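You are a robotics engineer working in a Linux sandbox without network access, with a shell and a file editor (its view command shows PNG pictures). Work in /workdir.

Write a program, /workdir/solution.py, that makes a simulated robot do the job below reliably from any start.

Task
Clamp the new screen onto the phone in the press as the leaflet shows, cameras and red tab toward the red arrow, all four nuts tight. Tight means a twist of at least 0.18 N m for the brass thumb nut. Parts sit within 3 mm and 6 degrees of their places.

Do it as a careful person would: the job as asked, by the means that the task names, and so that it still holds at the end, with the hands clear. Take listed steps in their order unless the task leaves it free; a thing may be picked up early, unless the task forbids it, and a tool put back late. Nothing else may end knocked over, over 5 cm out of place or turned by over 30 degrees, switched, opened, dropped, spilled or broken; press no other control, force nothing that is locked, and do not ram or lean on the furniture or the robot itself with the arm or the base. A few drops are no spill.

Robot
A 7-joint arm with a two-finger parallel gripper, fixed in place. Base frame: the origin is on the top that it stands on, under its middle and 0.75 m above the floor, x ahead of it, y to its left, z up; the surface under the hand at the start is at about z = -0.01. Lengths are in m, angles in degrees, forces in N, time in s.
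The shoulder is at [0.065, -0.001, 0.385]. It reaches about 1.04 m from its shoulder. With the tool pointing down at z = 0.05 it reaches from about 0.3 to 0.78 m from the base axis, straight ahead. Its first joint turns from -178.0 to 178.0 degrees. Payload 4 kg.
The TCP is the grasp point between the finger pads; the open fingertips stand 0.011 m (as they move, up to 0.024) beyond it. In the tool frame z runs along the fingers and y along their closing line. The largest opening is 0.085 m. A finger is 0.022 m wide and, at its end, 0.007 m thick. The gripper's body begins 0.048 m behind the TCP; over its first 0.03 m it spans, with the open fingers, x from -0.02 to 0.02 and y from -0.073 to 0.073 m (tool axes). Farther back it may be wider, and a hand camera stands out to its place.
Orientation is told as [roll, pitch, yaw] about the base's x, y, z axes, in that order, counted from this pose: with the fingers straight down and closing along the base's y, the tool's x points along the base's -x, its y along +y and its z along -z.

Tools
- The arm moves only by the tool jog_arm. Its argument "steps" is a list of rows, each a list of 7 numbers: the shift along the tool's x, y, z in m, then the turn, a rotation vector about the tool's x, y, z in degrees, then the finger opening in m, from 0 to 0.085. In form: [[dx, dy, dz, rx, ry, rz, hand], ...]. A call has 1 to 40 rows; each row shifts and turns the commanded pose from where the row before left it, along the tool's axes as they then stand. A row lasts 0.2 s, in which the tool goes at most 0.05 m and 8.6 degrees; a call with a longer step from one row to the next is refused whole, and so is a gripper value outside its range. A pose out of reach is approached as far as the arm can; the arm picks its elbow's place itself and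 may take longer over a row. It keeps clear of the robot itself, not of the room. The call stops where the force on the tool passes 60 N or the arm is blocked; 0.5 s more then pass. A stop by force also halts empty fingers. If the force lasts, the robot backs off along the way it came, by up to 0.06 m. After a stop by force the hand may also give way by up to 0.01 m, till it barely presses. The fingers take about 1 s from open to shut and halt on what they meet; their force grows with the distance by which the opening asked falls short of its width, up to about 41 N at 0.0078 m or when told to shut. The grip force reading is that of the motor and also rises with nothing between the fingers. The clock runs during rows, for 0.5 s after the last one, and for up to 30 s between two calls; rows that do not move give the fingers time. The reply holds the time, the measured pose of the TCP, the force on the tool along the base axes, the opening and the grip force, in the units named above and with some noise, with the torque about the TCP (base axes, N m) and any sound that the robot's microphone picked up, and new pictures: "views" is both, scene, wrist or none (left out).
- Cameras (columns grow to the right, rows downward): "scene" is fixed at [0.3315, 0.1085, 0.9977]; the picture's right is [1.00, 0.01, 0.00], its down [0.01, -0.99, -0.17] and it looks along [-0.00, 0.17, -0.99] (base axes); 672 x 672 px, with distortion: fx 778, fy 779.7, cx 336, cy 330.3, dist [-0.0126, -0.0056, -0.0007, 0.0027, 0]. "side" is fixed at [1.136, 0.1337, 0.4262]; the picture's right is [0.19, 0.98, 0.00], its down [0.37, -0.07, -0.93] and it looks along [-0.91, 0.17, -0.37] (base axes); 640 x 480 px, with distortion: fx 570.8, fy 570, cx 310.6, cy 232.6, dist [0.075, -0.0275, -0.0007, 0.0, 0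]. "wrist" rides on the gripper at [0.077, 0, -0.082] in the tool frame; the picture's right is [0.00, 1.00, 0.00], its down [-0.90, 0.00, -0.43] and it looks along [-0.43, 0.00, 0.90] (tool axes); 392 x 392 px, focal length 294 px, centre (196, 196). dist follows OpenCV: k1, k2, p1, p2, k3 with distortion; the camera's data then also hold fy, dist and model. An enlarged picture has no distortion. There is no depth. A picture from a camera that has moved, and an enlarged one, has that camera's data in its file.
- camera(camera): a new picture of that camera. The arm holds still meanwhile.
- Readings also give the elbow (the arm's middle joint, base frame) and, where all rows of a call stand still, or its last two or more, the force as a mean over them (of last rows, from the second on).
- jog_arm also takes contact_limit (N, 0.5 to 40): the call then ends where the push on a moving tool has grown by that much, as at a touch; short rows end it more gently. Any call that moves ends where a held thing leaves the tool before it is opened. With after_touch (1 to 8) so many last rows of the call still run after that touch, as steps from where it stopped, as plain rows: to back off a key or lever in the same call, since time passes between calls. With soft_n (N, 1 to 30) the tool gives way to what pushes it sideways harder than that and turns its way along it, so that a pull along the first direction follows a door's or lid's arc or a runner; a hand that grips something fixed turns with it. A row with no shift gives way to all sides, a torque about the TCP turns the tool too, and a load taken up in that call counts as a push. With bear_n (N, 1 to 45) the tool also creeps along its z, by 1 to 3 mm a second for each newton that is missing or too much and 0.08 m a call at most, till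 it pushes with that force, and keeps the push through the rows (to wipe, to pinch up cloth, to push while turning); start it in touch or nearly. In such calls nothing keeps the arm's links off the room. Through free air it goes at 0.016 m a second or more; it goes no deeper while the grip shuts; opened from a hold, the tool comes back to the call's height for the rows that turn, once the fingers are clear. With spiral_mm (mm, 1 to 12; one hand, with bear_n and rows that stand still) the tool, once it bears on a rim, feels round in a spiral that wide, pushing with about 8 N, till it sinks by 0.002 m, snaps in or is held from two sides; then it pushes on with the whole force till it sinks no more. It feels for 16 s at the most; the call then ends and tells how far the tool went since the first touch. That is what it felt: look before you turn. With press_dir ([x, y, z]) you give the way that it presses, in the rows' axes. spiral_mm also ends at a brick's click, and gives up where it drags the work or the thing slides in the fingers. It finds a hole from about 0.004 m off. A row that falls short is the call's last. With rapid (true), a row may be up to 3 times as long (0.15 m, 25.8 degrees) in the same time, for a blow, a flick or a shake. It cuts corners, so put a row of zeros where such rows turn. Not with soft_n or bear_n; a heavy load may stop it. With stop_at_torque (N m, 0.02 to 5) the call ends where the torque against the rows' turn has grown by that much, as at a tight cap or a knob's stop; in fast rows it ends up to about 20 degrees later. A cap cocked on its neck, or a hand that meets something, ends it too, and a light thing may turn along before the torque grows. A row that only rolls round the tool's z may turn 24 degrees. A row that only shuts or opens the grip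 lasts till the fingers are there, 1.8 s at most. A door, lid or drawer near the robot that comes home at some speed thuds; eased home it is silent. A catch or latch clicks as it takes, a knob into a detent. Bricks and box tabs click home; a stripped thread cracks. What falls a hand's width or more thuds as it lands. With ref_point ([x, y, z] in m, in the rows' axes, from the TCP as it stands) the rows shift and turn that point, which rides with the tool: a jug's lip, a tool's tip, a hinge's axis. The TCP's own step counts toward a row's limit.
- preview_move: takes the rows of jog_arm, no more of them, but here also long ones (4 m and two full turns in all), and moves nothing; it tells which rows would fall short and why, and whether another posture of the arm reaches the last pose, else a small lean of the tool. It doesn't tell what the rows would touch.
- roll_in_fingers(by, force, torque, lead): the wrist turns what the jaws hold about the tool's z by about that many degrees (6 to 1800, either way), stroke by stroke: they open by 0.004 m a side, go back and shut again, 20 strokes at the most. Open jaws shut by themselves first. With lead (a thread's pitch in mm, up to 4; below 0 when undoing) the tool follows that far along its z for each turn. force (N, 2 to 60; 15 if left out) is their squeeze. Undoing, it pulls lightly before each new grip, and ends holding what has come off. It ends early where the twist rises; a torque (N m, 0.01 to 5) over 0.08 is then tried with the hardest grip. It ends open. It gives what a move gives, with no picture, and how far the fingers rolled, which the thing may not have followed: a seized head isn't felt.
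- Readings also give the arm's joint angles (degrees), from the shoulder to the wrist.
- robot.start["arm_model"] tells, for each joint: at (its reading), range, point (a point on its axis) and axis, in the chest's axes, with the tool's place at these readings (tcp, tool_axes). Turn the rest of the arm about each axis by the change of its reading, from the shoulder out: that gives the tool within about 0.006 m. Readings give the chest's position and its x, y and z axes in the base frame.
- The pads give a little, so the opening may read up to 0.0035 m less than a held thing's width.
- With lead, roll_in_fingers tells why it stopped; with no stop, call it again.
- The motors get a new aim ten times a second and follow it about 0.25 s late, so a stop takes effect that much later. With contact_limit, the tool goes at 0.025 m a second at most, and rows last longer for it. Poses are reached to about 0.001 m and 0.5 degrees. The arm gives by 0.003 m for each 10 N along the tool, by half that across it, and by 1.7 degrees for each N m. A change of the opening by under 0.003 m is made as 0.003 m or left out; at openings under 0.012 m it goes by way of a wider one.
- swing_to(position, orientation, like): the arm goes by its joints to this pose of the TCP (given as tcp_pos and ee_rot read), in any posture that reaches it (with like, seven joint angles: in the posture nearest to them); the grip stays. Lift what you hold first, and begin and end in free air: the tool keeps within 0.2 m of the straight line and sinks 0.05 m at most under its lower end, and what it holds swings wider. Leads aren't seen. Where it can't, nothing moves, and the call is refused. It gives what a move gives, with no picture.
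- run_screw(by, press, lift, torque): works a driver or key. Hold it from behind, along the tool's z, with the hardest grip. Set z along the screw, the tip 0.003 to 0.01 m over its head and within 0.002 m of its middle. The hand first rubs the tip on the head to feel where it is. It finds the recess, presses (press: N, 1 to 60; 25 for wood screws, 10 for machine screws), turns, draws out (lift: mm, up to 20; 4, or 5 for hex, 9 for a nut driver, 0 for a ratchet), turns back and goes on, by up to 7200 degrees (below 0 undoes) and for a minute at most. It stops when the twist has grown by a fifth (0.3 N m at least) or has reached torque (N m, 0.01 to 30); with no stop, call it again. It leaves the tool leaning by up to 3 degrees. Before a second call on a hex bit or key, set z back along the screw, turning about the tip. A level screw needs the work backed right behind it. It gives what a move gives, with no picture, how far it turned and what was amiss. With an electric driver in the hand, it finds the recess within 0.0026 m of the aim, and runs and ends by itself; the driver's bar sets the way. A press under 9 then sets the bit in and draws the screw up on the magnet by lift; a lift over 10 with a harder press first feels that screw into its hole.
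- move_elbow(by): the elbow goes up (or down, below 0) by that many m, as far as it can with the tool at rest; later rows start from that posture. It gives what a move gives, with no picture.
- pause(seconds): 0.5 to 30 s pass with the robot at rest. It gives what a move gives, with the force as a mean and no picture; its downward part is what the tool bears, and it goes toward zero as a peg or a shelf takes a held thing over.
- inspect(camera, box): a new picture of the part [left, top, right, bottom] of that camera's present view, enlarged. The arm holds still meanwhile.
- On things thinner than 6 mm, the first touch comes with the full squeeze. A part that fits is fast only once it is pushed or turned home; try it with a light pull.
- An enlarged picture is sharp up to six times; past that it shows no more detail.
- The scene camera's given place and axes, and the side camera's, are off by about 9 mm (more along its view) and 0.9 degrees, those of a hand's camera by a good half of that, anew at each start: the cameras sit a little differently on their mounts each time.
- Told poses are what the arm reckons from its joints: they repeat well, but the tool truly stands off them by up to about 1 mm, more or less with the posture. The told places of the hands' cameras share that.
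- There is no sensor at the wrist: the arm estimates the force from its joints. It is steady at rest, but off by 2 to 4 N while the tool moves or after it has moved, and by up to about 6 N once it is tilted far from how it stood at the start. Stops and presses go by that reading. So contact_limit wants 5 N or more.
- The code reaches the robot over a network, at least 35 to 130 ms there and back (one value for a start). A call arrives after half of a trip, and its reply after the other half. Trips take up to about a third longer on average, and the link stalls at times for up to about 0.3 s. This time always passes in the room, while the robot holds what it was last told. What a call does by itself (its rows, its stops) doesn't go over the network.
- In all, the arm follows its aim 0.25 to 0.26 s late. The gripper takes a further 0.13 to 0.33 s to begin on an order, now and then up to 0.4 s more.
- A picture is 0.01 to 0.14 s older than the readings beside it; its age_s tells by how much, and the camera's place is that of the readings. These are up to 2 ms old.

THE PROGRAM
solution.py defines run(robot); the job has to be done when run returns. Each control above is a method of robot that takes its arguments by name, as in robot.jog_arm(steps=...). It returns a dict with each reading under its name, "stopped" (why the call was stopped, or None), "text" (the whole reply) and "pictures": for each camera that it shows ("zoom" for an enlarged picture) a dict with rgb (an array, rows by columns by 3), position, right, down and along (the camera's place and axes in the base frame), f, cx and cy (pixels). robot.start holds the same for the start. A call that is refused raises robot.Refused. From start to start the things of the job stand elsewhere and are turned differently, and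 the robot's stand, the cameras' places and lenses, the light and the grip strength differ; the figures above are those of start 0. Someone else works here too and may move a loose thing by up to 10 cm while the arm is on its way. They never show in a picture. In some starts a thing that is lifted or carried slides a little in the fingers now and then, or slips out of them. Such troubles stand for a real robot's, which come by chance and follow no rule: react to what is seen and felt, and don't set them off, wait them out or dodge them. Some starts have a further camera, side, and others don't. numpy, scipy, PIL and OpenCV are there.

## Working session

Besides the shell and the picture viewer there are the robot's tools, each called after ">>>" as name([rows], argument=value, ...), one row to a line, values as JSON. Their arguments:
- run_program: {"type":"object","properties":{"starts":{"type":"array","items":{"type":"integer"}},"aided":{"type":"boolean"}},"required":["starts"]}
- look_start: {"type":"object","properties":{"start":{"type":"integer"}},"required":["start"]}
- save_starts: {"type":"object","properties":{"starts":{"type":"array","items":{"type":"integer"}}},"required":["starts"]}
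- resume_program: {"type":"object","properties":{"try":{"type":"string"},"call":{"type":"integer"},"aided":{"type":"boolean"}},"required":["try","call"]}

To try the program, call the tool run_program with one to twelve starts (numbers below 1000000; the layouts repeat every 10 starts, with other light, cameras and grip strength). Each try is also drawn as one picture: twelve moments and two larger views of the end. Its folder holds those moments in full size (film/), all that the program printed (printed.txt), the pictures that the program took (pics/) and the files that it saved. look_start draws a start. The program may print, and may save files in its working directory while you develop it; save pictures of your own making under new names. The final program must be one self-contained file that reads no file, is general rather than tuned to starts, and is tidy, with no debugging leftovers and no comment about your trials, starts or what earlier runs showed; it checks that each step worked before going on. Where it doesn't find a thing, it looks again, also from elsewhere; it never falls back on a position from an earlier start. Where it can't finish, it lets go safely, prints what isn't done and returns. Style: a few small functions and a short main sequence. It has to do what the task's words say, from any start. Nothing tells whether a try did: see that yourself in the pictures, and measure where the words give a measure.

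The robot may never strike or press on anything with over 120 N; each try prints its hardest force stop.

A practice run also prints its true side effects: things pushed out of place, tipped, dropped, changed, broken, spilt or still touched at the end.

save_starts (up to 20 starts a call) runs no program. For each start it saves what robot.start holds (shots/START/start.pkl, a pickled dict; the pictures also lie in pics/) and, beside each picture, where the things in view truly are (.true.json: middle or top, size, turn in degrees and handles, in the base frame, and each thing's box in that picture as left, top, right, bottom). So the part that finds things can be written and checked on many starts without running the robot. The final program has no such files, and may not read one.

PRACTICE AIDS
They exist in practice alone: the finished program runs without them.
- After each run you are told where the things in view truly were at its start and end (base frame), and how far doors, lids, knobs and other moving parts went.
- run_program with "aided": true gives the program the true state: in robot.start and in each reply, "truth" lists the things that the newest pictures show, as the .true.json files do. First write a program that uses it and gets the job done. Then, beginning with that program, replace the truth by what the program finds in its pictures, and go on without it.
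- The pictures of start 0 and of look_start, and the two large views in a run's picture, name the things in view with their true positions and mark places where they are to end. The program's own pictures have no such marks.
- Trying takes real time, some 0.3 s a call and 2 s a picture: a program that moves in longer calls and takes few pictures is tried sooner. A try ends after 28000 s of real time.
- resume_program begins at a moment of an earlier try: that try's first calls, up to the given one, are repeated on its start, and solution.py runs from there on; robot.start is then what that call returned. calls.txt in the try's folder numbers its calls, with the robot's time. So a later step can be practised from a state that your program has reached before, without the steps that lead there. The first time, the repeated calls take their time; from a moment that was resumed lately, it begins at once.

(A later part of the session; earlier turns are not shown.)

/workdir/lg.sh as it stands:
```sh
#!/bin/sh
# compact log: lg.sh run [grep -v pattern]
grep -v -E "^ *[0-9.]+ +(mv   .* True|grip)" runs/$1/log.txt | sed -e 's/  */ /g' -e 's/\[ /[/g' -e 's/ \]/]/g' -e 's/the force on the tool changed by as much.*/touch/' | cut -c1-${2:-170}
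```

```bash
cd /workdir; ./lg.sh 016_start1 190 | sed -n 1,140p
```

```text
 7.6 fit 1 (418.2,-277.9,18.6 y-45.01 t0.42) d [1.2 -2.8 5.8] [-0.4 0.2 -0.] share 0.94
 10.9 fit 2 (420.6,-277.0,18.4 y-45.07 t0.40) d [0.5 -5.7 4.7] [-0. 0.4 -0.1] share 0.99
 14.2 fit 3 (418.2,-278.2,18.1 y-45.00 t0.54) d [1. -6. 4.5] [-0.5 0.3 -0.] share 0.99
 18.2 fit 4 (419.6,-280.9,18.6 y-45.03 t0.29) d [0.3 -0.5 5.] [-0. -0.3 -0.] share 0.96
 22.1 fit 5 (418.2,-278.3,19.1 y-45.06 t0.37) d [1.2 -1.4 5.4] [-0.3 0.3 -0.1] share 0.98
 22.1 MOUNT [1.2 -0.9 -0.6] [0.2 -0.4 -0.2] (420.0,-279.0,18.6 y-45.05 t0.00) ['[-0.2 0.1 -0.1] [0. 0.1 0.]', '[0. 0.1 -0.3] [-0.1 -0. -0.]', '[0. -0. 0.] [-0.1 0.1 0.]', '[-0. 0. -0.] [0.1 
 28.7 mv L (420.0,-279.0,3.1 y-45.05 t0.00) False [0. -0.2 -31.5] [0.1 -0.1 -0.3] [-46 54 -13 104 26 24 -30] [-0.7 1.4 0.4] 0.0585 stopped in row 14: touch
 28.7 PRESS (420.0,-279.0,15.1 y-45.05 t0.00) [1.2 -2.4 2.5] [0.2 -0.4 -0.2]
 32.8 fit 6 (316.9,-90.1,15.2 y-39.23 t0.00) d [-0.1 -0.4 1.] [0. 0. -0.2] share 0.92
 32.8 FOUND black cushion (316.9,-90.1,15.2 y-39.23 t0.00)
 38.0 fit 7 (316.0,-89.4,14.9 y-39.25 t0.00) d [-1.1 -0. -0.2] [0. 0. -0.] share 0.99
 40.7 mv L (316.0,-89.4,19.0 y-39.25 t0.00) True [0.2 -0.1 0.3] [0.2 -0. -0.2] [-12 53 9 139 31 -14 -51] [-0.8 1.3 -0.3] 0.0712 
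 43.4 PICKED black cushion (316.0,-89.4,14.9 y-39.25 t0.00) hold [-0.2 0.1 7.8] [-0.1 0. 0.1]
 47.9 fit 8 (419.3,-279.6,60.8 y-45.26 t0.15) d [-0.2 -0.7 -0.6] [-0. 0. -0.1] share 0.80
 52.3 mv L (419.6,-278.6,26.6 y-45.05 t0.01) False [-0. -0.4 -8.4] [0.1 -0.1 -0.1] [-50 55 -19 104 37 26 -39] [-0.4 0.6 -0.3] 0.058 stopped in row 13: touch
 52.3 INSERTED black cushion hold [0.6 -0. 8.] [-0. -0. -0.] at [-0. 0.4 6.9] [0.1 0.1 0.1]
 55.0 fit 9 (419.5,-278.7,21.1 y-45.00 t0.00) d [-0.7 -0.2 1.] [-0. -0. 0.] share 0.94
 55.0 CARRIED black cushion None
 57.8 fit 10 (258.3,-160.9,17.2 y-39.15 t0.00) d [0.9 -0.3 1.] [0. 0. -0.1] share 0.88
 57.8 FOUND phone (258.3,-160.9,17.2 y-39.15 t0.00)
 63.0 fit 11 (257.3,-160.2,16.7 y-39.09 t0.01) d [-1.2 -0.1 -0.4] [-0. 0. 0.1] share 0.96
 66.1 mv L (257.3,-160.2,19.8 y-39.09 t0.00) True [0.5 0.4 -0.3] [0. -0. -0.1] [-26 55 17 142 42 -21 -43] [0.4 1.3 -0.7] 0.0715 
 68.8 PICKED phone (257.3,-160.2,16.7 y-39.09 t0.00) hold [-0.2 -0.4 6.6] [-0. 0. 0.1]
 72.9 fit 12 (420.4,-279.7,64.2 y-45.27 t0.09) d [0.6 0.2 0.9] [-0. 0. -0.1] share 0.83
 72.9 fit 13 (419.9,-279.3,63.4 y-45.83 t1.83) d [-0.1 0.1 0.] [-1.6 0.9 -0.6] share 0.91
 72.9 !! look_closely the phone is not where it was expected
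 81.4 mv L (257.5,-160.4,21.2 y-39.09 t0.00) False [1. 0.1 -2.3] [-0.1 -0.1 0.2] [-25 54 18 142 45 -20 -46] [-1. 2.7 0.6] 0.058 stopped in row 9: touch
 84.5 !! carry_in the phone is not where it was expected
 87.3 fit 14 (259.1,-162.4,16.9 y-39.38 t0.00) d [0.5 -0.9 0.8] [-0. 0. -0.3] share 0.82
 87.3 FOUND phone (259.1,-162.4,16.9 y-39.38 t0.00)
 92.7 fit 15 (257.6,-161.4,16.7 y-39.15 t0.02) d [-1.8 -0.1 -0.3] [-0. 0. 0.2] share 0.96
 95.7 mv L (257.6,-161.4,19.7 y-39.15 t0.00) True [-0.4 -0.1 -0.2] [-0.1 0.1 0.] [-23 55 21 142 48 -23 -49] [-0.4 -1.7 0.] 0.0707 
 98.3 PICKED phone (257.6,-161.4,16.7 y-39.15 t0.00) hold [0.1 0.3 6.7] [0. -0.1 -0.]
 102.5 fit 16 (420.7,-279.4,63.6 y-44.97 t0.23) d [0.5 0.2 0.6] [-0. 0. -0.1] share 0.90
 102.5 fit 17 (420.5,-279.2,62.4 y-45.26 t1.59) d [0.1 0.2 -0.6] [-1.1 1.2 -0.4] share 0.91
 107.1 mv L (419.3,-278.3,32.7 y-45.05 t1.24) False [1. -0.5 -10.3] [0.1 0.5 0.2] [-53 55 -23 106 46 27 -48] [-1.6 2. 1.1] 0.058 stopped in row 10: touch
 110.5 mv L (419.3,-278.3,32.7 y-45.05 t1.24) False [-0. -0.5 -9.7] [-0. -0. 0.1] [-53 55 -23 105 45 27 -47] [-0.9 0.2 1.] 0.058 stopped in row 9: touch
 110.5 INSERTED phone hold [0.9 -0. 7.1] [-0. -1.2 -0.] at [-0.3 0.5 8.2] [0. 0. -0.1]
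 113.2 fit 18 (419.3,-278.4,26.4 y-44.98 t0.01) d [-0.9 -0.1 -0.7] [-0. 0. 0.1] share 0.95
 113.2 CARRIED phone None
 117.6 fit 19 (202.2,-228.9,10.2 y-39.23 t0.00) d [0.1 -0.4 -1.9] [0. -0. -0.2] share 1.00
 117.6 FOUND new screen (202.2,-228.9,10.2 y-39.23 t0.00)
 122.7 fit 20 (201.9,-228.6,11.8 y-39.29 t0.01) d [-0.4 0.1 1.6] [-0. -0. -0.1] share 0.99
 125.5 mv L (201.9,-228.6,17.9 y-39.29 t0.00) True [0.2 0.5 -0.8] [-0.1 -0.1 0.] [-51 53 8 139 29 -14 -10] [-2.3 -0.6 3.9] 0.0712 
 128.2 PICKED new screen (201.9,-228.6,11.8 y-39.29 t0.00) hold [-0.6 0.1 10.8] [-0.1 0.1 0.1]
 132.9 fit 21 (419.7,-280.6,58.4 y-45.33 t0.19) d [0.6 -0.9 -1.] [-0. 0. -0.] share 0.85
 136.7 mv L (419.3,-278.3,38.9 y-45.05 t0.05) False [-0. 0. -4.4] [0.2 0.3 0.] [-43 52 -8 104 16 23 -21] [1.4 -0.3 0.8] 0.058 stopped in row 8: touch
 136.7 INSERTED new screen hold [1. -0. 10.2] [0. 0.1 0.] at [0. 0. 2.9] [0.2 -0.3 -0.]
 139.5 fit 22 (419.2,-279.0,29.5 y-45.16 t0.00) d [-0.6 -0.6 -0.6] [0. 0. -0.1] share 0.98
 139.5 CARRIED new screen None
 151.7 fit 23 (480.1,-536.1,15.3 y-39.97 t0.00) d [1. -1. 0.2] [0. 0. -0.9] share 1.00
 151.7 FOUND orange pad (480.1,-536.1,15.3 y-39.97 t0.00)
 156.1 fit 24 (479.6,-536.1,15.1 y-40.05 t0.00) d [-0.4 -0.2 -0.3] [0. -0. -0.1] share 0.99
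 158.9 mv L (479.6,-536.1,19.1 y-40.05 t0.00) True [0.5 -0.2 0.2] [0.1 -0. -0.2] [-55 76 -11 43 12 60 6] [-1.4 0.7 -1.5] 0.0715 
 161.8 PICKED orange pad (479.6,-536.1,15.1 y-40.05 t0.00) hold [-0. 0.2 8.2] [0.3 -0.1 -0.2]
 166.8 fit 25 (419.9,-279.1,58.1 y-45.09 t0.22) d [0.9 -0.6 -4.7] [0. 0. 0.1] share 0.66
 166.8 fit 26 (419.6,-279.3,59.6 y-44.41 t2.53) d [0.7 -1. -3.2] [-0.3 2.4 0.8] share 0.76
 170.8 mv L (419.0,-278.0,45.0 y-45.05 t2.27) False [0.9 0.2 -5.4] [0.3 -0.1 0.1] [-42 51 -6 107 13 20 -19] [-1.9 -0.1 2.3] 0.0556 stopped in row 7: touch
 170.8 INSERTED orange pad hold [1. -0. 10.4] [0. -2.3 -0.] at [0.7 -0.1 3.9] [0.3 0.1 -0.1]
 173.4 fit 27 (419.9,-279.4,36.1 y-45.07 t0.00) d [0.1 -0.4 -0.] [0. 0. -0.] share 0.95
 173.4 CARRIED orange pad None
 176.1 fit 28 (536.7,-468.8,19.1 y-40.04 t0.00) d [-1.5 0.9 -0.1] [0. 0. -1.] share 1.00
 176.1 fit 29 (594.4,-391.7,18.9 y-40.05 t0.00) d [-1.2 -0.8 -0.2] [-0. 0. -1.] share 0.49
 176.1 fit 30 (605.1,-400.6,18.8 y-40.07 t0.00) d [-1.4 -1. -0.4] [-0. 0. -1.] share 0.47
 176.1 fit 31 (605.1,-400.6,18.8 y-40.06 t0.00) d [-1.3 -0.9 -0.4] [-0. 0. 2.] share 0.47
 176.1 fit 32 (598.6,-549.6,19.1 y50.13 t0.00) d [0.1 -1.7 -0.1] [0. -0. 2.2] share 0.50
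 176.1 fit 33 (598.6,-549.6,19.0 y50.14 t0.00) d [1.2 0.5 -0.1] [0. -0. -0.8] share 0.49
 176.1 fit 34 (599.6,-548.5,18.6 y50.13 t0.00) d [0.7 -1.6 -0.5] [0. -0. 5.2] share 0.53
 176.1 fit 35 (606.2,-555.2,18.9 y45.03 t0.00) d [0.6 1. -0.3] [-0. -0. 0.1] share 0.54
 176.1 FOUND pressure plate (536.7,-468.8,19.1 y-40.04 t0.00)
 180.8 fit 36 (535.8,-468.4,19.2 y-40.07 t0.01) d [-0.9 -0.2 0.1] [-0. 0. -0.] share 1.00
 183.8 mv L (535.8,-468.4,23.7 y-40.07 t0.00) True [0. 0.1 0.6] [0.1 0. 0.1] [-47 74 -9 49 10 57 0] [0.3 -0.3 -0.9] 0.0712 
 186.5 PICKED pressure plate (535.8,-468.4,19.2 y-40.07 t0.00) hold [0.2 -0.4 8.4] [-0. -0.1 0.3]
 191.0 fit 37 (419.7,-279.5,66.0 y-45.01 t0.31) d [0.1 -0.7 -0.4] [-0. 0. -0.1] share 0.98
 193.8 mv L (419.4,-278.3,53.0 y-45.05 t0.07) True [0.2 0. -1.6] [0.2 0.2 -0.1] [-42 51 -6 105 11 24 -17] [0.5 0.3 3.] 0.058 
 193.8 INSERTED pressure plate hold [1. -0. 8.4] [-0. 0.1 0.] at [0.3 -0. 0.1] [0.2 -0.2 0.1]
 196.4 fit 38 (419.5,-279.2,46.1 y-44.99 t0.01) d [-0.3 -0.5 -0.] [0. 0. 0.1] share 0.97
 196.4 CARRIED pressure plate None
 199.1 fit 39 (622.7,-366.4,18.7 y-40.03 t0.00) d [-0.2 -0.4 -0.4] [0. -0. -1.] share 0.89
 199.1 fit 40 (588.0,-407.4,17.7 y-40.05 t0.00) d [-1.4 -0.1 -1.4] [-0. -0. -1.] share 0.93
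 199.1 FOUND clamp bar (588.0,-407.4,17.7 y-40.05 t0.00) (622.7,-366.4,18.7 y-40.03 t0.00)
 203.3 fit 41 (587.2,-406.7,18.4 y-40.10 t0.00) d [-1. -0. 0.6] [-0. 0. -0.1] share 0.91
 206.1 mv L (587.2,-406.7,27.0 y-40.10 t0.00) True [0.2 0.1 -0.] [-0.1 -0.1 -0.] [-41 73 -9 49 10 57 -7] [-0.6 -0.5 0.1] 0.0317 
 208.3 PICKED clamp bar (587.2,-406.7,18.4 y-40.10 t0.00) hold [-0.4 -0.2 8.9] [-0. 0. 0.]
 212.6 fit 42 (447.1,-305.0,94.9 y44.72 t0.14) d [0.5 0.2 -1.2] [-0. 0. -0.1] share 0.90
 216.9 mv L (446.2,-306.6,65.5 y44.95 t0.04) False [0.3 -0.3 -4.3] [0.2 -0.1 0.2] [-54 55 -25 96 36 37 53] [-3.7 2.8 6.2] 0.0179 
 216.9 INSERTED clamp bar hold [1. -0. 10.8] [-0. 0. 0.] at [0.3 0.4 2.8] [0.2 0.1 -0.2]
 220.1 mv (446.2,-306.1,129.1 y44.70 t0.22) False [-1.2 0.1 4.3] [-0.1 0.1 -0.] [-56 49 -29 95 32 43 56] [-1.2 0.6 -1.3] 0.0268 
 220.1 !! carry_in the arm fell short of a pose
 224.9 fit 43 (437.8,-304.9,19.4 y44.75 t0.00) d [-2.7 0.2 0.3] [0. 0. -0.2] share 0.28
 224.9 fit 44 (429.4,-313.4,19.6 y44.67 t0.00) d [-2.7 0.1 0.5] [0. 0. -0.3] share 0.28
 224.9 fit 45 (436.4,-303.4,19.3 y44.94 t0.00) d [-3.1 0.7 0.1] [0. 0. 3.] share 0.45
 224.9 fit 46 (436.4,-303.4,19.3 y44.94 t0.00) d [-4.1 1.8 0.2] [0. 0. -3.] share 0.44
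 224.9 fit 47 (428.7,-312.6,19.6 y46.27 t0.00) d [-2. -0.7 0.5] [0. 0. -1.7] share 0.37
 224.9 fit 48 (443.5,-309.2,18.7 y56.41 t0.00) d [-1.4 -0.3 -0.4] [-0. -0. -0.5] share 0.29
 224.9 fit 49 (436.4,-303.4,19.3 y44.91 t0.00) d [-3.1 -0.7 0.2] [0. 0. 6.] share 0.44
 224.9 fit 50 (430.7,-309.2,19.4 y44.80 t0.00) d [0.8 0.2 0.3] [0. 0. 2.9] share 0.42
 224.9 fit 51 (432.4,-297.7,19.1 y32.06 t0.00) d [-2.6 -0.2 -0.] [0. -0. -0.9] share 0.26
 224.9 fit 52 (438.7,-305.4,19.0 y48.80 t0.00) d [-2.2 4. -0.1] [0. -0. -5.1] share 0.32
 224.9 fit 53 (435.1,-301.3,18.9 y37.04 t0.00) d [-2.6 -1.5 -0.2] [-0. -0. 1.1] share 0.23
 224.9 fit 54 (436.4,-303.4,19.3 y44.95 t0.00) d [-3.1 3.4 0.2] [0. 0. -6.] share 0.44
 224.9 fit 55 (431.3,-310.0,19.7 y46.32 t0.00) d [0.6 1.2 0.5] [0. 0. -4.6] share 0.36
 224.9 fit 56 (444.5,-306.2,50.3 y45.20 t6.21) d [-2. -3.1 12.9] [6.2 -12.8 -2.1] share 0.67
 224.9 fit 57 (459.5,-301.6,81.7 y44.69 t0.28) d [3.2 -2.6 7.6] [0.2 -0.2 -0.3] share 0.60
 224.9 fit 58 (453.8,-301.7,65.9 y46.67 t7.97) d [-1.6 -1.3 5.4] [-1.1 -7.1 -1.3] share 0.52
 224.9 fit 59 (445.4,-306.2,53.5 y44.86 t3.72) d [1.8 -1.6 5.4] [3.7 0.4 -0.1] share 0.68
 224.9 fit 60 (447.4,-306.6,60.3 y44.42 t25.84) d [-0.9 0.5 -0.7] [-4.2 -1.9 0.4] share 0.69
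 224.9 fit 61 (458.8,-301.4,79.3 y45.11 t1.93) d [-2. -1. 6.9] [1.6 -13.5 -2.7] share 0.59
 224.9 fit 62 (446.0,-306.2,55.6 y44.63 t2.59) d [-1.7 1.8 -5.5] [2.5 -0.8 -0.3] share 0.69
 224.9 fit 63 (445.0,-306.2,52.2 y45.00 t4.60) d [-2.6 0.3 2.3] [4.8 -13.9 -2.4] share 0.67
 224.9 fit 64 (446.0,-306.6,55.7 y44.95 t22.56) d [2.1 2.2 8.1] [-7.5 0.9 -0.4] share 0.64
 224.9 fit 65 (445.1,-306.2,52.4 y44.99 t4.45) d [-4. -0.3 2.2] [5.1 -14.1 -5.4] share 0.67
 224.9 fit 66 (456.8,-300.3,71.0 y47.26 t10.24) d [-1.6 -0. -1.6] [-1.5 -4.9 -3.7] share 0.61
 224.9 fit 67 (458.8,-301.0,81.3 y44.97 t11.98) d [1. -1.6 2.2] [18. 0.3 0.2] share 0.57
 224.9 fit 68 (445.0,-306.2,52.1 y45.01 t4.86) d [-2.9 -1. 2.6] [4.7 -13.7 0.6] share 0.67
 224.9 fit 69 (444.5,-306.2,50.3 y45.19 t6.28) d [-2.2 -2.5 13.4] [5.8 -12.7 0.9] share 0.67
 224.9 fit 70 (446.0,-306.2,55.8 y44.62 t2.59) d [-2.8 1.1 -5.4] [2.4 -0.9 -3.3] share 0.69
 224.9 fit 71 (446.1,-306.2,55.8 y44.61 t2.49) d [-2.2 0.5 -5.3] [2.4 -0.8 2.7] share 0.70
 224.9 fit 72 (458.9,-301.4,79.4 y45.11 t1.85) d [-2.3 -1.7 7.4] [1.1 -13.5 0.3] share 0.59
 224.9 fit 73 (435.4,-302.9,13.8 y44.48 t7.39) d [-1.1 0.3 4.7] [7. -2.3 -0.3] share 0.48
 224.9 fit 74 (446.9,-306.6,58.8 y44.60 t24.78) d [-1.9 -0.5 0.5] [-5.2 0.4 2.8] share 0.68
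 224.9 fit 75 (459.6,-301.6,82.2 y44.59 t0.49) d [2.8 -1.2 8.1] [0.1 -0.5 2.6] share 0.61
 224.9 fit 76 (456.8,-300.0,69.6 y47.97 t12.80) d [0.3 -1.1 10.3] [-0.2 -2.2 2.9] share 0.59
 224.9 fit 77 (444.5,-306.2,50.4 y45.19 t6.03) d [-1.6 -1.6 12.6] [6.4 -13. -5.1] share 0.68
 224.9 fit 78 (446.2,-306.6,56.4 y44.89 t23.00) d [1. 3.1 6.1] [-7. -0.8 -3.] share 0.64
 224.9 fit 79 (445.4,-306.2,53.6 y44.84 t3.74) d [1.5 -0.9 5.5] [3.7 0.5 2.9] share 0.68
 224.9 fit 80 (428.1,-314.3,22.5 y44.89 t6.48) d [3.8 -2.6 13.3] [3.9 -5.2 0.1] share 0.38
 249.8 fit 81 (446.5,-294.3,19.3 y45.52 t0.00) d [2.9 1.5 0.2] [0. -0. 0.6] share 0.44
 249.8 fit 82 (446.2,-294.1,19.2 y44.94 t0.00) d [4.2 1. 0.] [0. 0. 3.] share 0.39
 249.8 fit 83 (454.8,-285.7,19.6 y44.81 t0.00) d [-1.1 1.7 0.5] [0. -0. -0.1] share 0.46
 249.8 fit 84 (446.3,-297.5,19.0 y48.72 t0.00) d [2.7 0.4 -0.1] [0. 0. 0.8] share 0.30
 249.8 fit 85 (454.9,-285.7,19.7 y44.81 t0.00) d [0.2 1.5 0.6] [0. -0. 2.9] share 0.47
 249.8 fit 86 (454.9,-285.7,19.6 y44.83 t0.00) d [-0.8 -0.1 0.5] [0. -0. -3.1] share 0.47
 249.8 fit 87 (460.7,-279.8,19.4 y44.90 t0.00) d [-1.5 2. 0.3] [0. -0. 2.9] share 0.39
 249.8 fit 88 (454.8,-285.8,19.7 y44.79 t0.00) d [-0.9 1.5 0.6] [0. -0. 5.8] share 0.47
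 249.8 fit 89 (441.4,-294.3,18.9 y56.58 t0.00) d [1. -2.3 -0.2] [-0. 0. -0.4] share 0.24
 249.8 fit 90 (446.3,-297.5,19.0 y48.75 t0.00) d [2.5 -2.6 -0.1] [0. 0. -2.2] share 0.29
 249.8 fit 91 (447.0,-297.7,19.1 y42.86 t0.00) d [2.2 2.4 -0.] [0. 0. 6.9] share 0.26
 249.8 fit 92 (446.2,-297.5,19.0 y48.75 t0.00) d [1.9 -5.4 -0.1] [0. 0. -5.2] share 0.30
 249.8 fit 93 (429.9,-311.7,19.3 y46.17 t0.00) d [0.7 -2.5 0.2] [0. 0. -7.8] share 0.29
```

View /workdir/runs/016_start1/film.png

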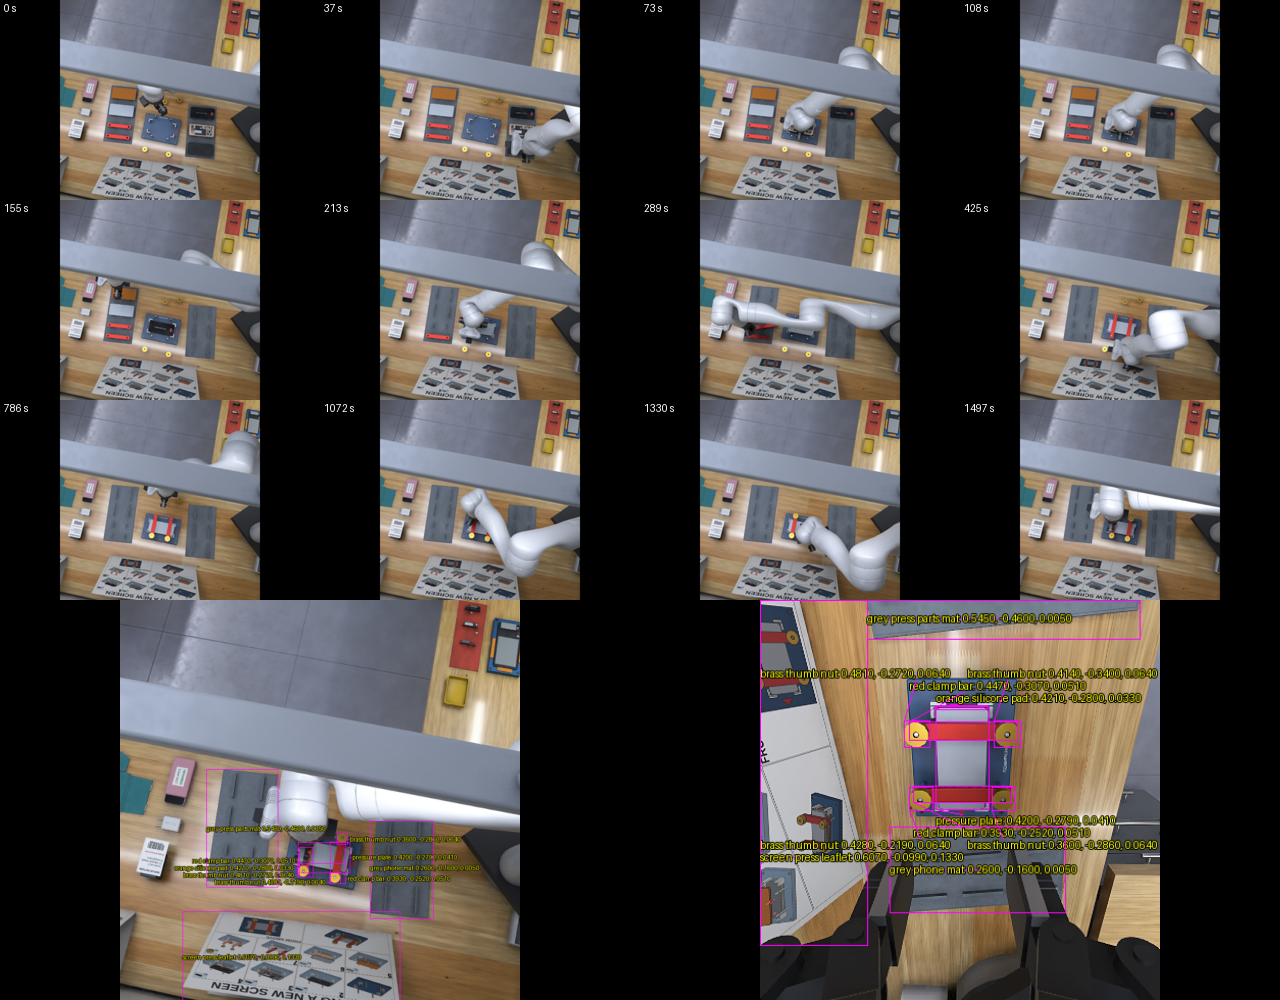

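```bash
cd /workdir; ./lg.sh 016_start1 175 | sed -n '140,$p' | grep -v -E "share 0\.[0-6]" | head -150
```

```text
 249.8 fit 106 (447.0,-304.6,51.4 y44.42 t3.62) d [4.2 2.4 -9.8] [3.3 -1.4 -0.5] share 0.72
 249.8 FOUND clamp bar (447.0,-304.6,51.4 y44.42 t3.62)
 278.0 fit 131 (446.1,-305.6,57.1 y44.61 t3.03) d [-1.2 0.3 5.7] [-0.4 0.7 0.2] share 0.89
 281.3 mv L (481.5,-271.5,67.8 y45.13 t9.79) True [-0.1 -0.1 0.] [-0. 0.2 -0.1] [-40 57 -20 88 35 47 46] [-0.3 1.6 -0.9] 0.0307 
 283.4 PICKED clamp bar (446.1,-305.6,57.1 y44.61 t3.03) hold [-46.8 0.1 19.7] [0.2 10.1 -0.]
 288.1 mv (625.0,-438.6,129.1 y-40.10 t10.00) False [-33.1 -5. 6.3] [-1.7 0.2 -12.8] [-37 85 -10 1 11 102 9] [-0.6 0.4 0.7] 0.0179 
 288.1 !! carry_in the arm fell short of a pose
 291.8 fit 132 (622.5,-366.4,18.7 y-40.04 t0.00) d [-0.4 1.6 -0.5] [0. -0. -1.] share 0.92
 291.8 fit 133 (563.4,-391.0,19.2 y-26.94 t0.00) d [-0.4 1. 0.1] [-0. 0. 0.1] share 0.93
 291.8 FOUND clamp bar (563.4,-391.0,19.2 y-26.94 t0.00) (622.5,-366.4,18.7 y-40.04 t0.00)
 296.1 fit 135 (562.4,-390.3,16.2 y-26.08 t5.29) d [-1.1 0.2 -3.] [0.8 5.2 0.8] share 1.00
 300.0 mv L (563.1,-390.8,24.8 y-26.08 t5.29) False [0.2 -1.4 -1.6] [0.2 -0.1 0.] [-41 73 -11 49 12 62 5] [1.5 2.9 1.8] 0.0317 stopped in row 5: touch
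 302.0 !! pick_up the fingers missed the clamp bar
 302.0 !! carry_in the fingers missed the clamp bar
 307.6 fit 136 (620.7,-368.8,18.5 y-39.83 t0.00) d [-0.3 0.5 -0.6] [0. -0. -0.8] share 0.94
 307.6 fit 137 (561.6,-393.6,19.1 y-26.66 t0.00) d [-0.8 -0.2 -0.] [-0. 0. 0.4] share 0.91
 307.6 FOUND clamp bar (561.6,-393.6,19.1 y-26.66 t0.00) (620.7,-368.8,18.5 y-39.83 t0.00)
 311.9 fit 138 (560.8,-393.2,13.4 y-26.15 t0.00) d [-0.9 -0. -5.7] [0. 0. 0.5] share 0.71
 315.0 mv L (560.8,-393.2,22.1 y-26.15 t0.00) False [0.1 0.1 -10.4] [0.1 0.2 0.1] [-42 69 -10 60 12 51 5] [-0.9 0.2 0.5] 0.0307 stopped in row 5: touch
 317.2 PICKED clamp bar (560.8,-393.2,13.4 y-26.15 t0.00) hold [-0.2 -0.2 20.4] [0.4 -0.1 -0.1]
 321.3 fit 139 (447.4,-305.2,99.8 y44.57 t0.41) d [1.2 0.3 3.7] [0. 0. -0.1] share 0.71
 325.3 mv L (445.5,-307.3,71.2 y44.95 t0.11) False [0.6 -0.2 -9.9] [-0.1 0.2 -0.3] [-54 53 -24 96 33 37 56] [-1.5 2.2 0.4] 0.0179 stopped in row 10: touch
 329.0 mv L (445.5,-307.3,71.2 y44.95 t0.11) False [0.6 0.1 -8.1] [-0.2 0.3 -0.5] [-54 53 -24 96 33 37 56] [1.2 2. 0.2] 0.0179 stopped in row 11: touch
 329.0 INSERTED clamp bar hold [2. -0. 16.6] [0. 0.1 0.] at [0.7 -0.2 6.6] [-0.2 -0.3 0.5]
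 331.3 fit 140 (446.4,-308.1,63.6 y45.07 t0.01) d [-1.9 -1.2 7.4] [0. 0. 0.1] share 0.87
 331.3 !! carry_in the clamp bar is not seated
 335.9 fit 158 (447.0,-307.7,65.2 y44.80 t5.26) d [-0.1 0.4 4.1] [5.1 -1.4 -0.1] share 0.72
 335.9 FOUND clamp bar (447.0,-307.7,65.2 y44.80 t5.26)
 364.6 fit 183 (446.3,-307.5,64.4 y44.83 t4.80) d [-0.4 0.5 -0.8] [-0.3 0.9 -0.1] share 0.89
 368.0 mv L (446.8,-308.0,73.0 y44.83 t4.80) True [-0.4 0. -0.3] [0.1 -0.4 0.1] [-54 56 -25 90 30 44 60] [-2.7 1.3 0.4] 0.0307 
 370.4 PICKED clamp bar (446.3,-307.5,64.4 y44.83 t4.80) hold [0. 0. 9.5] [-0.1 -0. 0.1]
 372.3 fit 184 (447.0,-305.6,97.5 y44.74 t0.10) d [0.6 0.3 1.] [-0. 0. -0.2] share 0.87
 376.5 mv L (445.7,-307.1,63.3 y44.95 t0.08) False [0. -0.2 -6.9] [0. 0.1 0.] [-52 54 -23 96 32 36 56] [-3.4 -0.5 -0.1] 0.0179 stopped in row 11: touch
 376.5 INSERTED clamp bar hold [1.7 -0. 8.7] [0. 0.1 0.] at [0. 0.2 5.4] [-0. -0.1 -0.]
 378.9 fit 185 (445.7,-307.0,55.1 y44.91 t0.00) d [-1.6 0. -1.] [-0. 0. -0.] share 0.91
 378.9 CARRIED clamp bar None
 390.4 fit 222 (620.7,-369.3,18.7 y-39.85 t0.00) d [0. 0.1 -0.4] [0. -0. -0.8] share 0.96
 390.4 FOUND clamp bar (620.7,-369.3,18.7 y-39.85 t0.00)
 395.8 fit 228 (619.5,-368.7,18.4 y-39.77 t0.00) d [-1.3 -0.3 -0.3] [0. -0. 0.1] share 0.88
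 398.7 mv L (619.5,-368.7,27.0 y-39.77 t0.00) True [-0.2 0.7 0.] [0.1 -0. -0.1] [-35 73 -3 48 4 57 -8] [-0.8 0.1 -0.4] 0.0307 
 401.8 PICKED clamp bar (619.5,-368.7,18.4 y-39.77 t0.00) hold [0.4 0.2 8.9] [0.3 -0.1 0.1]
 406.3 fit 229 (393.5,-251.1,95.8 y44.64 t0.54) d [0.1 0.1 -0.2] [0. -0. -0.2] share 0.87
 410.6 mv L (392.2,-253.1,64.4 y44.95 t0.05) False [0.5 -0.1 -5.8] [0. 0. 0.1] [-49 48 -18 112 34 24 50] [-1.8 1.3 1.5] 0.0179 stopped in row 11: touch
 410.6 INSERTED clamp bar hold [1.4 -0. 9.8] [0. 0. 0.] at [0.5 0.1 4.3] [-0. -0. -0.1]
 413.0 fit 230 (391.8,-252.7,54.9 y44.80 t0.00) d [-1.4 0.5 -1.2] [-0. 0. -0.1] share 0.91
 413.0 CARRIED clamp bar None
 418.9 fit 231 (543.8,-241.5,15.0 y-45.05 t0.00) d [-0.2 0.1 -0.1] [0. -0. -0.] share 1.00
 418.9 fit 232 (461.3,-156.8,15.1 y-45.05 t0.00) d [-2.4 -0.4 -0.] [-0. -0. -0.] share 0.77
 418.9 FOUND thumb nut (461.3,-156.8,15.1 y-45.05 t0.00) (543.8,-241.5,15.0 y-45.05 t0.00)
 422.5 fit 233 (460.4,-156.4,15.1 y-45.05 t0.00) d [-0.9 -0.4 0.] [-0. 0. 0.] share 0.98
 425.3 mv L (460.4,-156.4,24.0 y-45.05 t0.00) True [0. -0. 0.3] [0.2 -0.2 0.1] [-23 53 -2 109 5 17 -28] [-3. 0.9 -1.1] 0.038 
 427.4 PICKED thumb nut (460.4,-156.4,15.1 y-45.05 t0.00) hold [-0.3 0.3 9.7] [0.3 -0. 0.4]
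 430.6 fit 234 (480.3,-272.5,102.2 y-45.20 t0.14) d [0.1 -0.7 0.2] [0. 0. 0.] share 0.94
 433.4 mv L (480.8,-271.9,85.9 y-45.05 t0.03) True [0.1 -0.4 -0.8] [0.1 0.1 0.1] [-36 50 -5 95 7 34 -18] [-1.4 1.6 1.1] 0.0255 
 433.4 INSERTED thumb nut hold [0.1 -0. 9.8] [0. 0. 0.] at [0.2 0.5 -0.7] [0.1 -0.1 -0.1]
 435.9 fit 235 (480.7,-272.3,77.5 y-45.05 t0.00) d [0.1 -0.4 -0.1] [-0. -0. -0.] share 1.00
 435.9 CARRIED thumb nut None
 440.0 mv L (480.9,-272.0,89.7 y-44.95 t0.00) True [-0.4 -0.4 0.8] [0. 0.1 -0.2] [-36 50 -5 95 7 35 -17] [0.3 -0.7 0.3] 0.0377 
 504.2 roll (480.5,-272.2,86.5 y125.00 t0.73) 910.0 6 0.0387 None
 505.0 mv L (480.9,-272.0,87.2 y125.00 t0.00) True [0.2 0.3 0.2] [0. 0.1 0.] [-4 59 48 96 -55 51 -157] [-0.4 0.7 -1.5] 0.0387 
 565.1 roll (480.8,-272.4,86.5 y124.60 t0.22) 720.0 5 0.0385 None
 565.9 mv L (480.9,-272.0,85.2 y124.60 t0.00) True [0.6 0.6 -0.5] [0.3 -0. -0.] [-3 60 50 96 -57 52 -157] [0.3 -1.1 -1.] 0.0385 
 592.1 roll (480.7,-272.3,85.4 y-165.40 t0.32) 170.0 3 0.0387 None
 593.3 TURNED [38. 48. 57.5] [0 1799.9999999999993 (1800.0, False)
 599.0 fit 236 (543.9,-241.2,15.1 y-45.05 t0.00) d [-0.3 0.3 -0.] [0. -0. 0.] share 1.00
 599.0 FOUND thumb nut (543.9,-241.2,15.1 y-45.05 t0.00)
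 602.7 fit 237 (543.2,-241.0,15.1 y-60.05 t0.00) d [-0.5 -0.5 -0.] [-0. 0. 0.] share 0.95
 605.5 mv L (543.2,-241.0,24.0 y-60.05 t0.00) True [-0.2 -0.9 -0.6] [-0.3 -0.3 -0.1] [-29 60 -4 85 7 35 -38] [0.8 0.5 3.9] 0.0387 
 607.9 PICKED thumb nut (543.2,-241.0,15.1 y-60.05 t0.00) hold [-0.3 -0.1 9.1] [0.1 -0. 0.1]
 611.0 fit 238 (425.7,-218.3,102.4 y-45.30 t0.20) d [-0.9 -0.7 0.5] [0. 0. -0.] share 0.92
 613.8 mv L (427.4,-218.4,85.6 y-45.05 t0.00) True [-0.2 -0.2 -0.7] [0.1 -0. 0.2] [-35 45 -7 110 11 24 -25] [-0.5 0.2 1.7] 0.0255 
 613.8 INSERTED thumb nut hold [-0.3 -0. 9.5] [-0. -0. -0.] at [-0.2 0.2 -0.8] [0.1 0. -0.2]
 616.4 fit 239 (426.9,-218.3,77.5 y-45.05 t0.00) d [-0.1 -0.3 -0.1] [0. -0. 0.] share 0.97
 616.4 CARRIED thumb nut None
 620.0 mv L (427.2,-218.2,89.7 y-44.98 t0.00) True [0.4 -0.6 0.5] [0.1 -0. -0.2] [-35 45 -7 110 11 25 -24] [-0.1 0.5 0.4] 0.0372 
 684.4 roll (426.8,-218.4,86.7 y115.20 t0.64) 920.0 6 0.038 None
 685.2 mv L (427.2,-218.2,87.1 y115.20 t0.00) True [0.8 0.3 -0.4] [0.2 -0. 0.] [2 55 50 111 -62 45 -159] [-2. 0.7 -0.3] 0.0385 
 745.0 roll (427.2,-219.0,85.4 y115.00 t0.22) 720.0 5 0.0385 None
 745.8 mv L (427.2,-218.2,85.1 y115.00 t0.00) True [0.4 0. -0.5] [0.3 -0.2 0.] [2 56 52 112 -64 46 -157] [-2.3 1.6 -1.9] 0.0385 
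 770.9 roll (427.0,-218.7,85.4 y134.80 t0.14) 160.0 3 0.0364 None
 772.0 TURNED [-38. 48. 57.5] 1799.9999999999993 (1800.0, False)
 783.8 fit 241 (329.8,-382.4,15.2 y-45.05 t0.00) d [-0.6 0.1 0.1] [-0. 0. 0.] share 1.00
 783.8 fit 242 (262.0,-350.0,15.1 y-45.05 t0.00) d [-2.4 -1. -0.] [0. 0. -0.] share 0.95
 783.8 FOUND thumb nut (329.8,-382.4,15.2 y-45.05 t0.00) (262.0,-350.0,15.1 y-45.05 t0.00)
 787.4 fit 243 (329.0,-382.4,15.2 y-45.05 t0.00) d [-0.5 -0.6 -0.] [-0. -0. -0.] share 0.98
 790.2 mv L (329.0,-382.4,24.1 y-45.05 t0.00) True [0.4 -0.3 -0.3] [0.1 -0.1 0.1] [-58 55 -5 101 11 23 0] [-0.7 -0.7 0.7] 0.0393 
 792.5 PICKED thumb nut (329.0,-382.4,15.2 y-45.05 t0.00) hold [-0.1 0.6 10.2] [-0.1 0.1 -0.1]
 795.5 fit 244 (358.5,-286.0,102.2 y-45.20 t0.22) d [-0.3 -1. -0.1] [-0. -0. -0.] share 0.81
 798.3 mv L (359.0,-285.8,86.1 y-45.05 t0.01) True [0.5 -0.6 -1.5] [-0.1 0. 0.1] [-47 44 -4 113 8 22 -9] [0.7 1. 3.9] 0.0239 
 798.3 INSERTED thumb nut hold [0.3 -0. 10.] [-0. 0. 0.] at [0.6 0.5 0.] [-0.1 -0. -0.1]
 800.6 fit 245 (358.9,-286.0,77.5 y-45.05 t0.00) d [-0.2 -0.3 -0.1] [-0. -0. -0.] share 0.97
 800.6 CARRIED thumb nut None
 804.7 mv L (359.2,-286.0,89.7 y-45.04 t0.00) True [0.2 -0.1 -0.3] [-0.2 0.2 -0.] [-47 44 -5 113 10 23 -10] [-1.5 1.1 0.8] 0.0372 
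 869.5 roll (359.1,-286.0,87.8 y104.80 t0.22) 930.0 6 0.0364 None
 870.2 mv L (359.2,-286.0,87.1 y104.80 t0.00) True [-0. -0.1 0.3] [0.2 -0.1 0.] [-10 55 51 114 -64 45 -153] [-0.9 2.3 -1.6] 0.0364 
 929.9 roll (359.0,-286.5,84.8 y94.80 t0.14) 730.0 5 0.0364 None
 930.8 mv L (359.2,-286.0,85.1 y94.80 t0.00) True [-0. 0.6 -0.4] [-0.2 -0.2 -0.] [-9 56 53 114 -66 46 -161] [0.3 0.3 -0.4] 0.0364 
 976.8 roll (359.1,-286.3,84.2 y134.40 t0.10) 500.0 4 0.0364 None
 978.0 TURNED [-38. -48. 56.5] 2159.999999999999 (2160.0, False)
 986.0 fit 246 (262.2,-350.0,15.1 y-45.05 t0.00) d [-2.3 -0.8 0.] [-0. 0. -0.] share 0.89
 986.0 FOUND thumb nut (262.2,-350.0,15.1 y-45.05 t0.00)
 991.1 fit 247 (261.0,-349.5,15.2 y-45.05 t0.00) d [-1.2 -0.5 0.] [-0. 0. 0.] share 0.98
 993.9 mv L (261.0,-349.5,24.1 y-45.05 t0.00) True [-0. -0.1 -0.6] [0. 0.2 -0.1] [-63 52 -4 114 17 13 0] [0. 1.2 0.1] 0.0393 
 996.0 PICKED thumb nut (261.0,-349.5,15.2 y-45.05 t0.00) hold [0. 0.2 10.7] [-0. -0.2 0.1]
 999.4 fit 248 (413.4,-341.2,102.8 y-45.10 t0.20) d [0.7 -0.9 0.1] [0. 0. 0.] share 0.80
1002.2 mv L (412.1,-339.0,86.2 y-45.05 t0.06) True [1.1 -0.6 -1.5] [0.2 -0. 0.] [-49 49 -8 97 11 33 -11] [0.3 2.1 2.] 0.0239 
1002.2 INSERTED thumb nut hold [1.2 -0. 10.] [0. 0.1 0.] at [1.1 0.7 0.] [0.2 0. -0.]
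1004.6 fit 249 (412.8,-339.9,77.6 y-45.05 t0.00) d [-0. -0.1 0.] [-0. -0. 0.] share 0.98
1004.6 CARRIED thumb nut None
1008.6 mv L (412.9,-339.8,89.7 y-45.07 t0.00) True [-0.4 1.2 -0.2] [0.1 0. 0.] [-50 49 -9 97 12 34 -11] [1. -0.4 -1.7] 0.0372 
1072.4 roll (413.3,-339.7,87.5 y115.10 t0.41) 920.0 6 0.0364 None
1073.2 mv L (412.9,-339.8,87.1 y115.10 t0.00) True [-0.2 -0.1 -0.2] [-0.1 0.3 0.] [-14 59 50 98 -57 51 -154] [0.8 0.1 0.4] 0.0364 
1133.0 roll (413.0,-340.0,86.4 y105.10 t0.10) 730.0 5 0.0364 None
1133.8 mv L (412.9,-339.8,85.1 y105.10 t0.00) True [0.4 -0.4 0.5] [0.1 -0. 0.] [-12 60 53 99 -60 53 -162] [-0.5 1.4 -1.1] 0.0364 
1179.6 roll (412.9,-339.8,83.9 y134.90 t0.41) 510.0 4 0.0364 None
1180.8 TURNED [38. -48. 56.5] 2159.999999999999 (2160.0, False)
1191.2 mv L (480.9,-272.0,84.7 y-45.13 t0.00) True [0.4 0.3 0.2] [-0.1 -0. 0.2] [-50 54 -28 94 37 40 -42] [0.5 0.2 -0.1] 0.0364 
1244.5 roll (481.6,-271.6,83.1 y-140.00 t0.50) 377.0 6 0.0393 it turns too hard, or the strokes slip, at about 0.26 N m
1245.3 mv L (480.9,-272.0,83.6 y-140.00 t0.00) True [0.1 -0.5 -0.5] [0.1 -0. -0.] [-25 50 12 95 -17 35 -92] [-0.8 0.4 -0.6] 0.0393 
1258.9 roll (481.1,-272.1,84.0 y-160.80 t0.10) 17.0 2 0.0364 the twist at the wrist rose to the torque asked for
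1260.1 TURNED [38. 48. 56.4] [0 900 (394.0, True)
1266.4 mv L (427.2,-218.2,84.7 y-45.01 t0.00) True [0.3 -0.3 -0.1] [-0.2 0.1 -0.1] [-35 45 -7 110 12 24 -25] [-1.6 1. -0.3] 0.0364 
1330.4 roll (427.8,-218.7,82.8 y166.80 t0.32) 501.0 8 0.0364 the twist at the wrist rose to the torque asked for
1331.6 TURNED [-38. 48. 56.1] 900 (501.0, True)
1340.5 mv L (359.2,-286.0,83.7 y-45.07 t0.00) True [0.2 -0.2 0.4] [-0.1 0.1 0.] [-53 46 -14 112 26 24 -25] [0.9 -0.3 0.] 0.0364 
1372.2 roll (359.7,-286.2,84.4 y-173.50 t0.30) 79.0 4 0.0369 it turns too hard, or the strokes slip, at about 0.29 N m
1373.0 mv L (359.2,-286.0,83.5 y-173.50 t0.00) True [-0.2 -0.2 0.4] [0. -0.3 0.] [-31 45 17 113 -31 25 -100] [-1.4 1.2 -1.7] 0.0369 
1388.4 roll (359.0,-286.3,83.1 y-148.30 t0.20) 33.0 2 0.0372 the twist at the wrist rose to the torque asked for
1389.6 TURNED [-38. -48. 56.2] 900 (112.0, True)
1395.8 mv L (412.9,-339.8,83.7 y-45.16 t0.00) True [-0. 0. -0.3] [-0. 0.1 0.2] [-48 49 -7 97 10 33 -10] [0.9 1.2 -2.9] 0.0372 
1413.8 roll (413.2,-339.9,83.9 y-158.60 t0.28) 154.0 3 0.0372 the twist at the wrist rose to the torque asked for
1415.0 TURNED [38. -48. 56.1] 900 (154.0, True)
1421.5 mv L (480.9,-272.0,83.6 y-45.04 t0.00) True [0.1 -0.1 -0.1] [-0.1 0. -0.] [-34 50 -2 95 3 34 -14] [1.2 0.4 0.6] 0.0372 
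1437.2 roll (481.3,-271.8,83.9 y-116.70 t0.10) 60.0 3 0.0393 the twist at the wrist rose to the torque asked for
1438.4 TURNED [38. 48. 56.2] [0 900 (60.0, True)
1443.5 mv L (427.2,-218.2,83.3 y-45.07 t0.00) True [0.1 0.3 0.] [-0.1 0.1 0.] [-30 45 0 110 0 23 -14] [-0.6 0.5 -1.8] 0.0364 
1455.9 roll (427.3,-218.9,83.2 y-66.70 t0.20) 11.0 2 0.0385 the twist at the wrist rose to the torque asked for
1457.1 TURNED [-38. 48. 56.1] 900 (11.0, True)
1461.0 mv L (359.2,-286.0,83.4 y-45.04 t0.00) True [0. 0.1 0.6] [-0. -0.1 -0.] [-44 44 0 113 1 22 -2] [-0.4 0.9 -1.6] 0.0385 
1473.4 roll (359.6,-286.2,82.8 y-59.90 t0.22) 12.0 2 0.0385 the twist at the wrist rose to the torque asked for
1474.6 TURNED [-38. -48. 56.2] 900 (12.0, True)
1478.7 mv L (412.9,-339.8,83.3 y-44.98 t0.00) True [-0.1 -0.3 0.2] [0.1 -0.1 -0.2] [-44 49 0 97 0 32 0] [-0.8 1.4 0.6] 0.0385 
1494.2 roll (413.1,-339.3,83.6 y-36.00 t0.22) 45.0 2 0.0393 the twist at the wrist rose to the torque asked for
1495.4 TURNED [38. -48. 55.9] 900 (45.0, True)
1497.3 END
```

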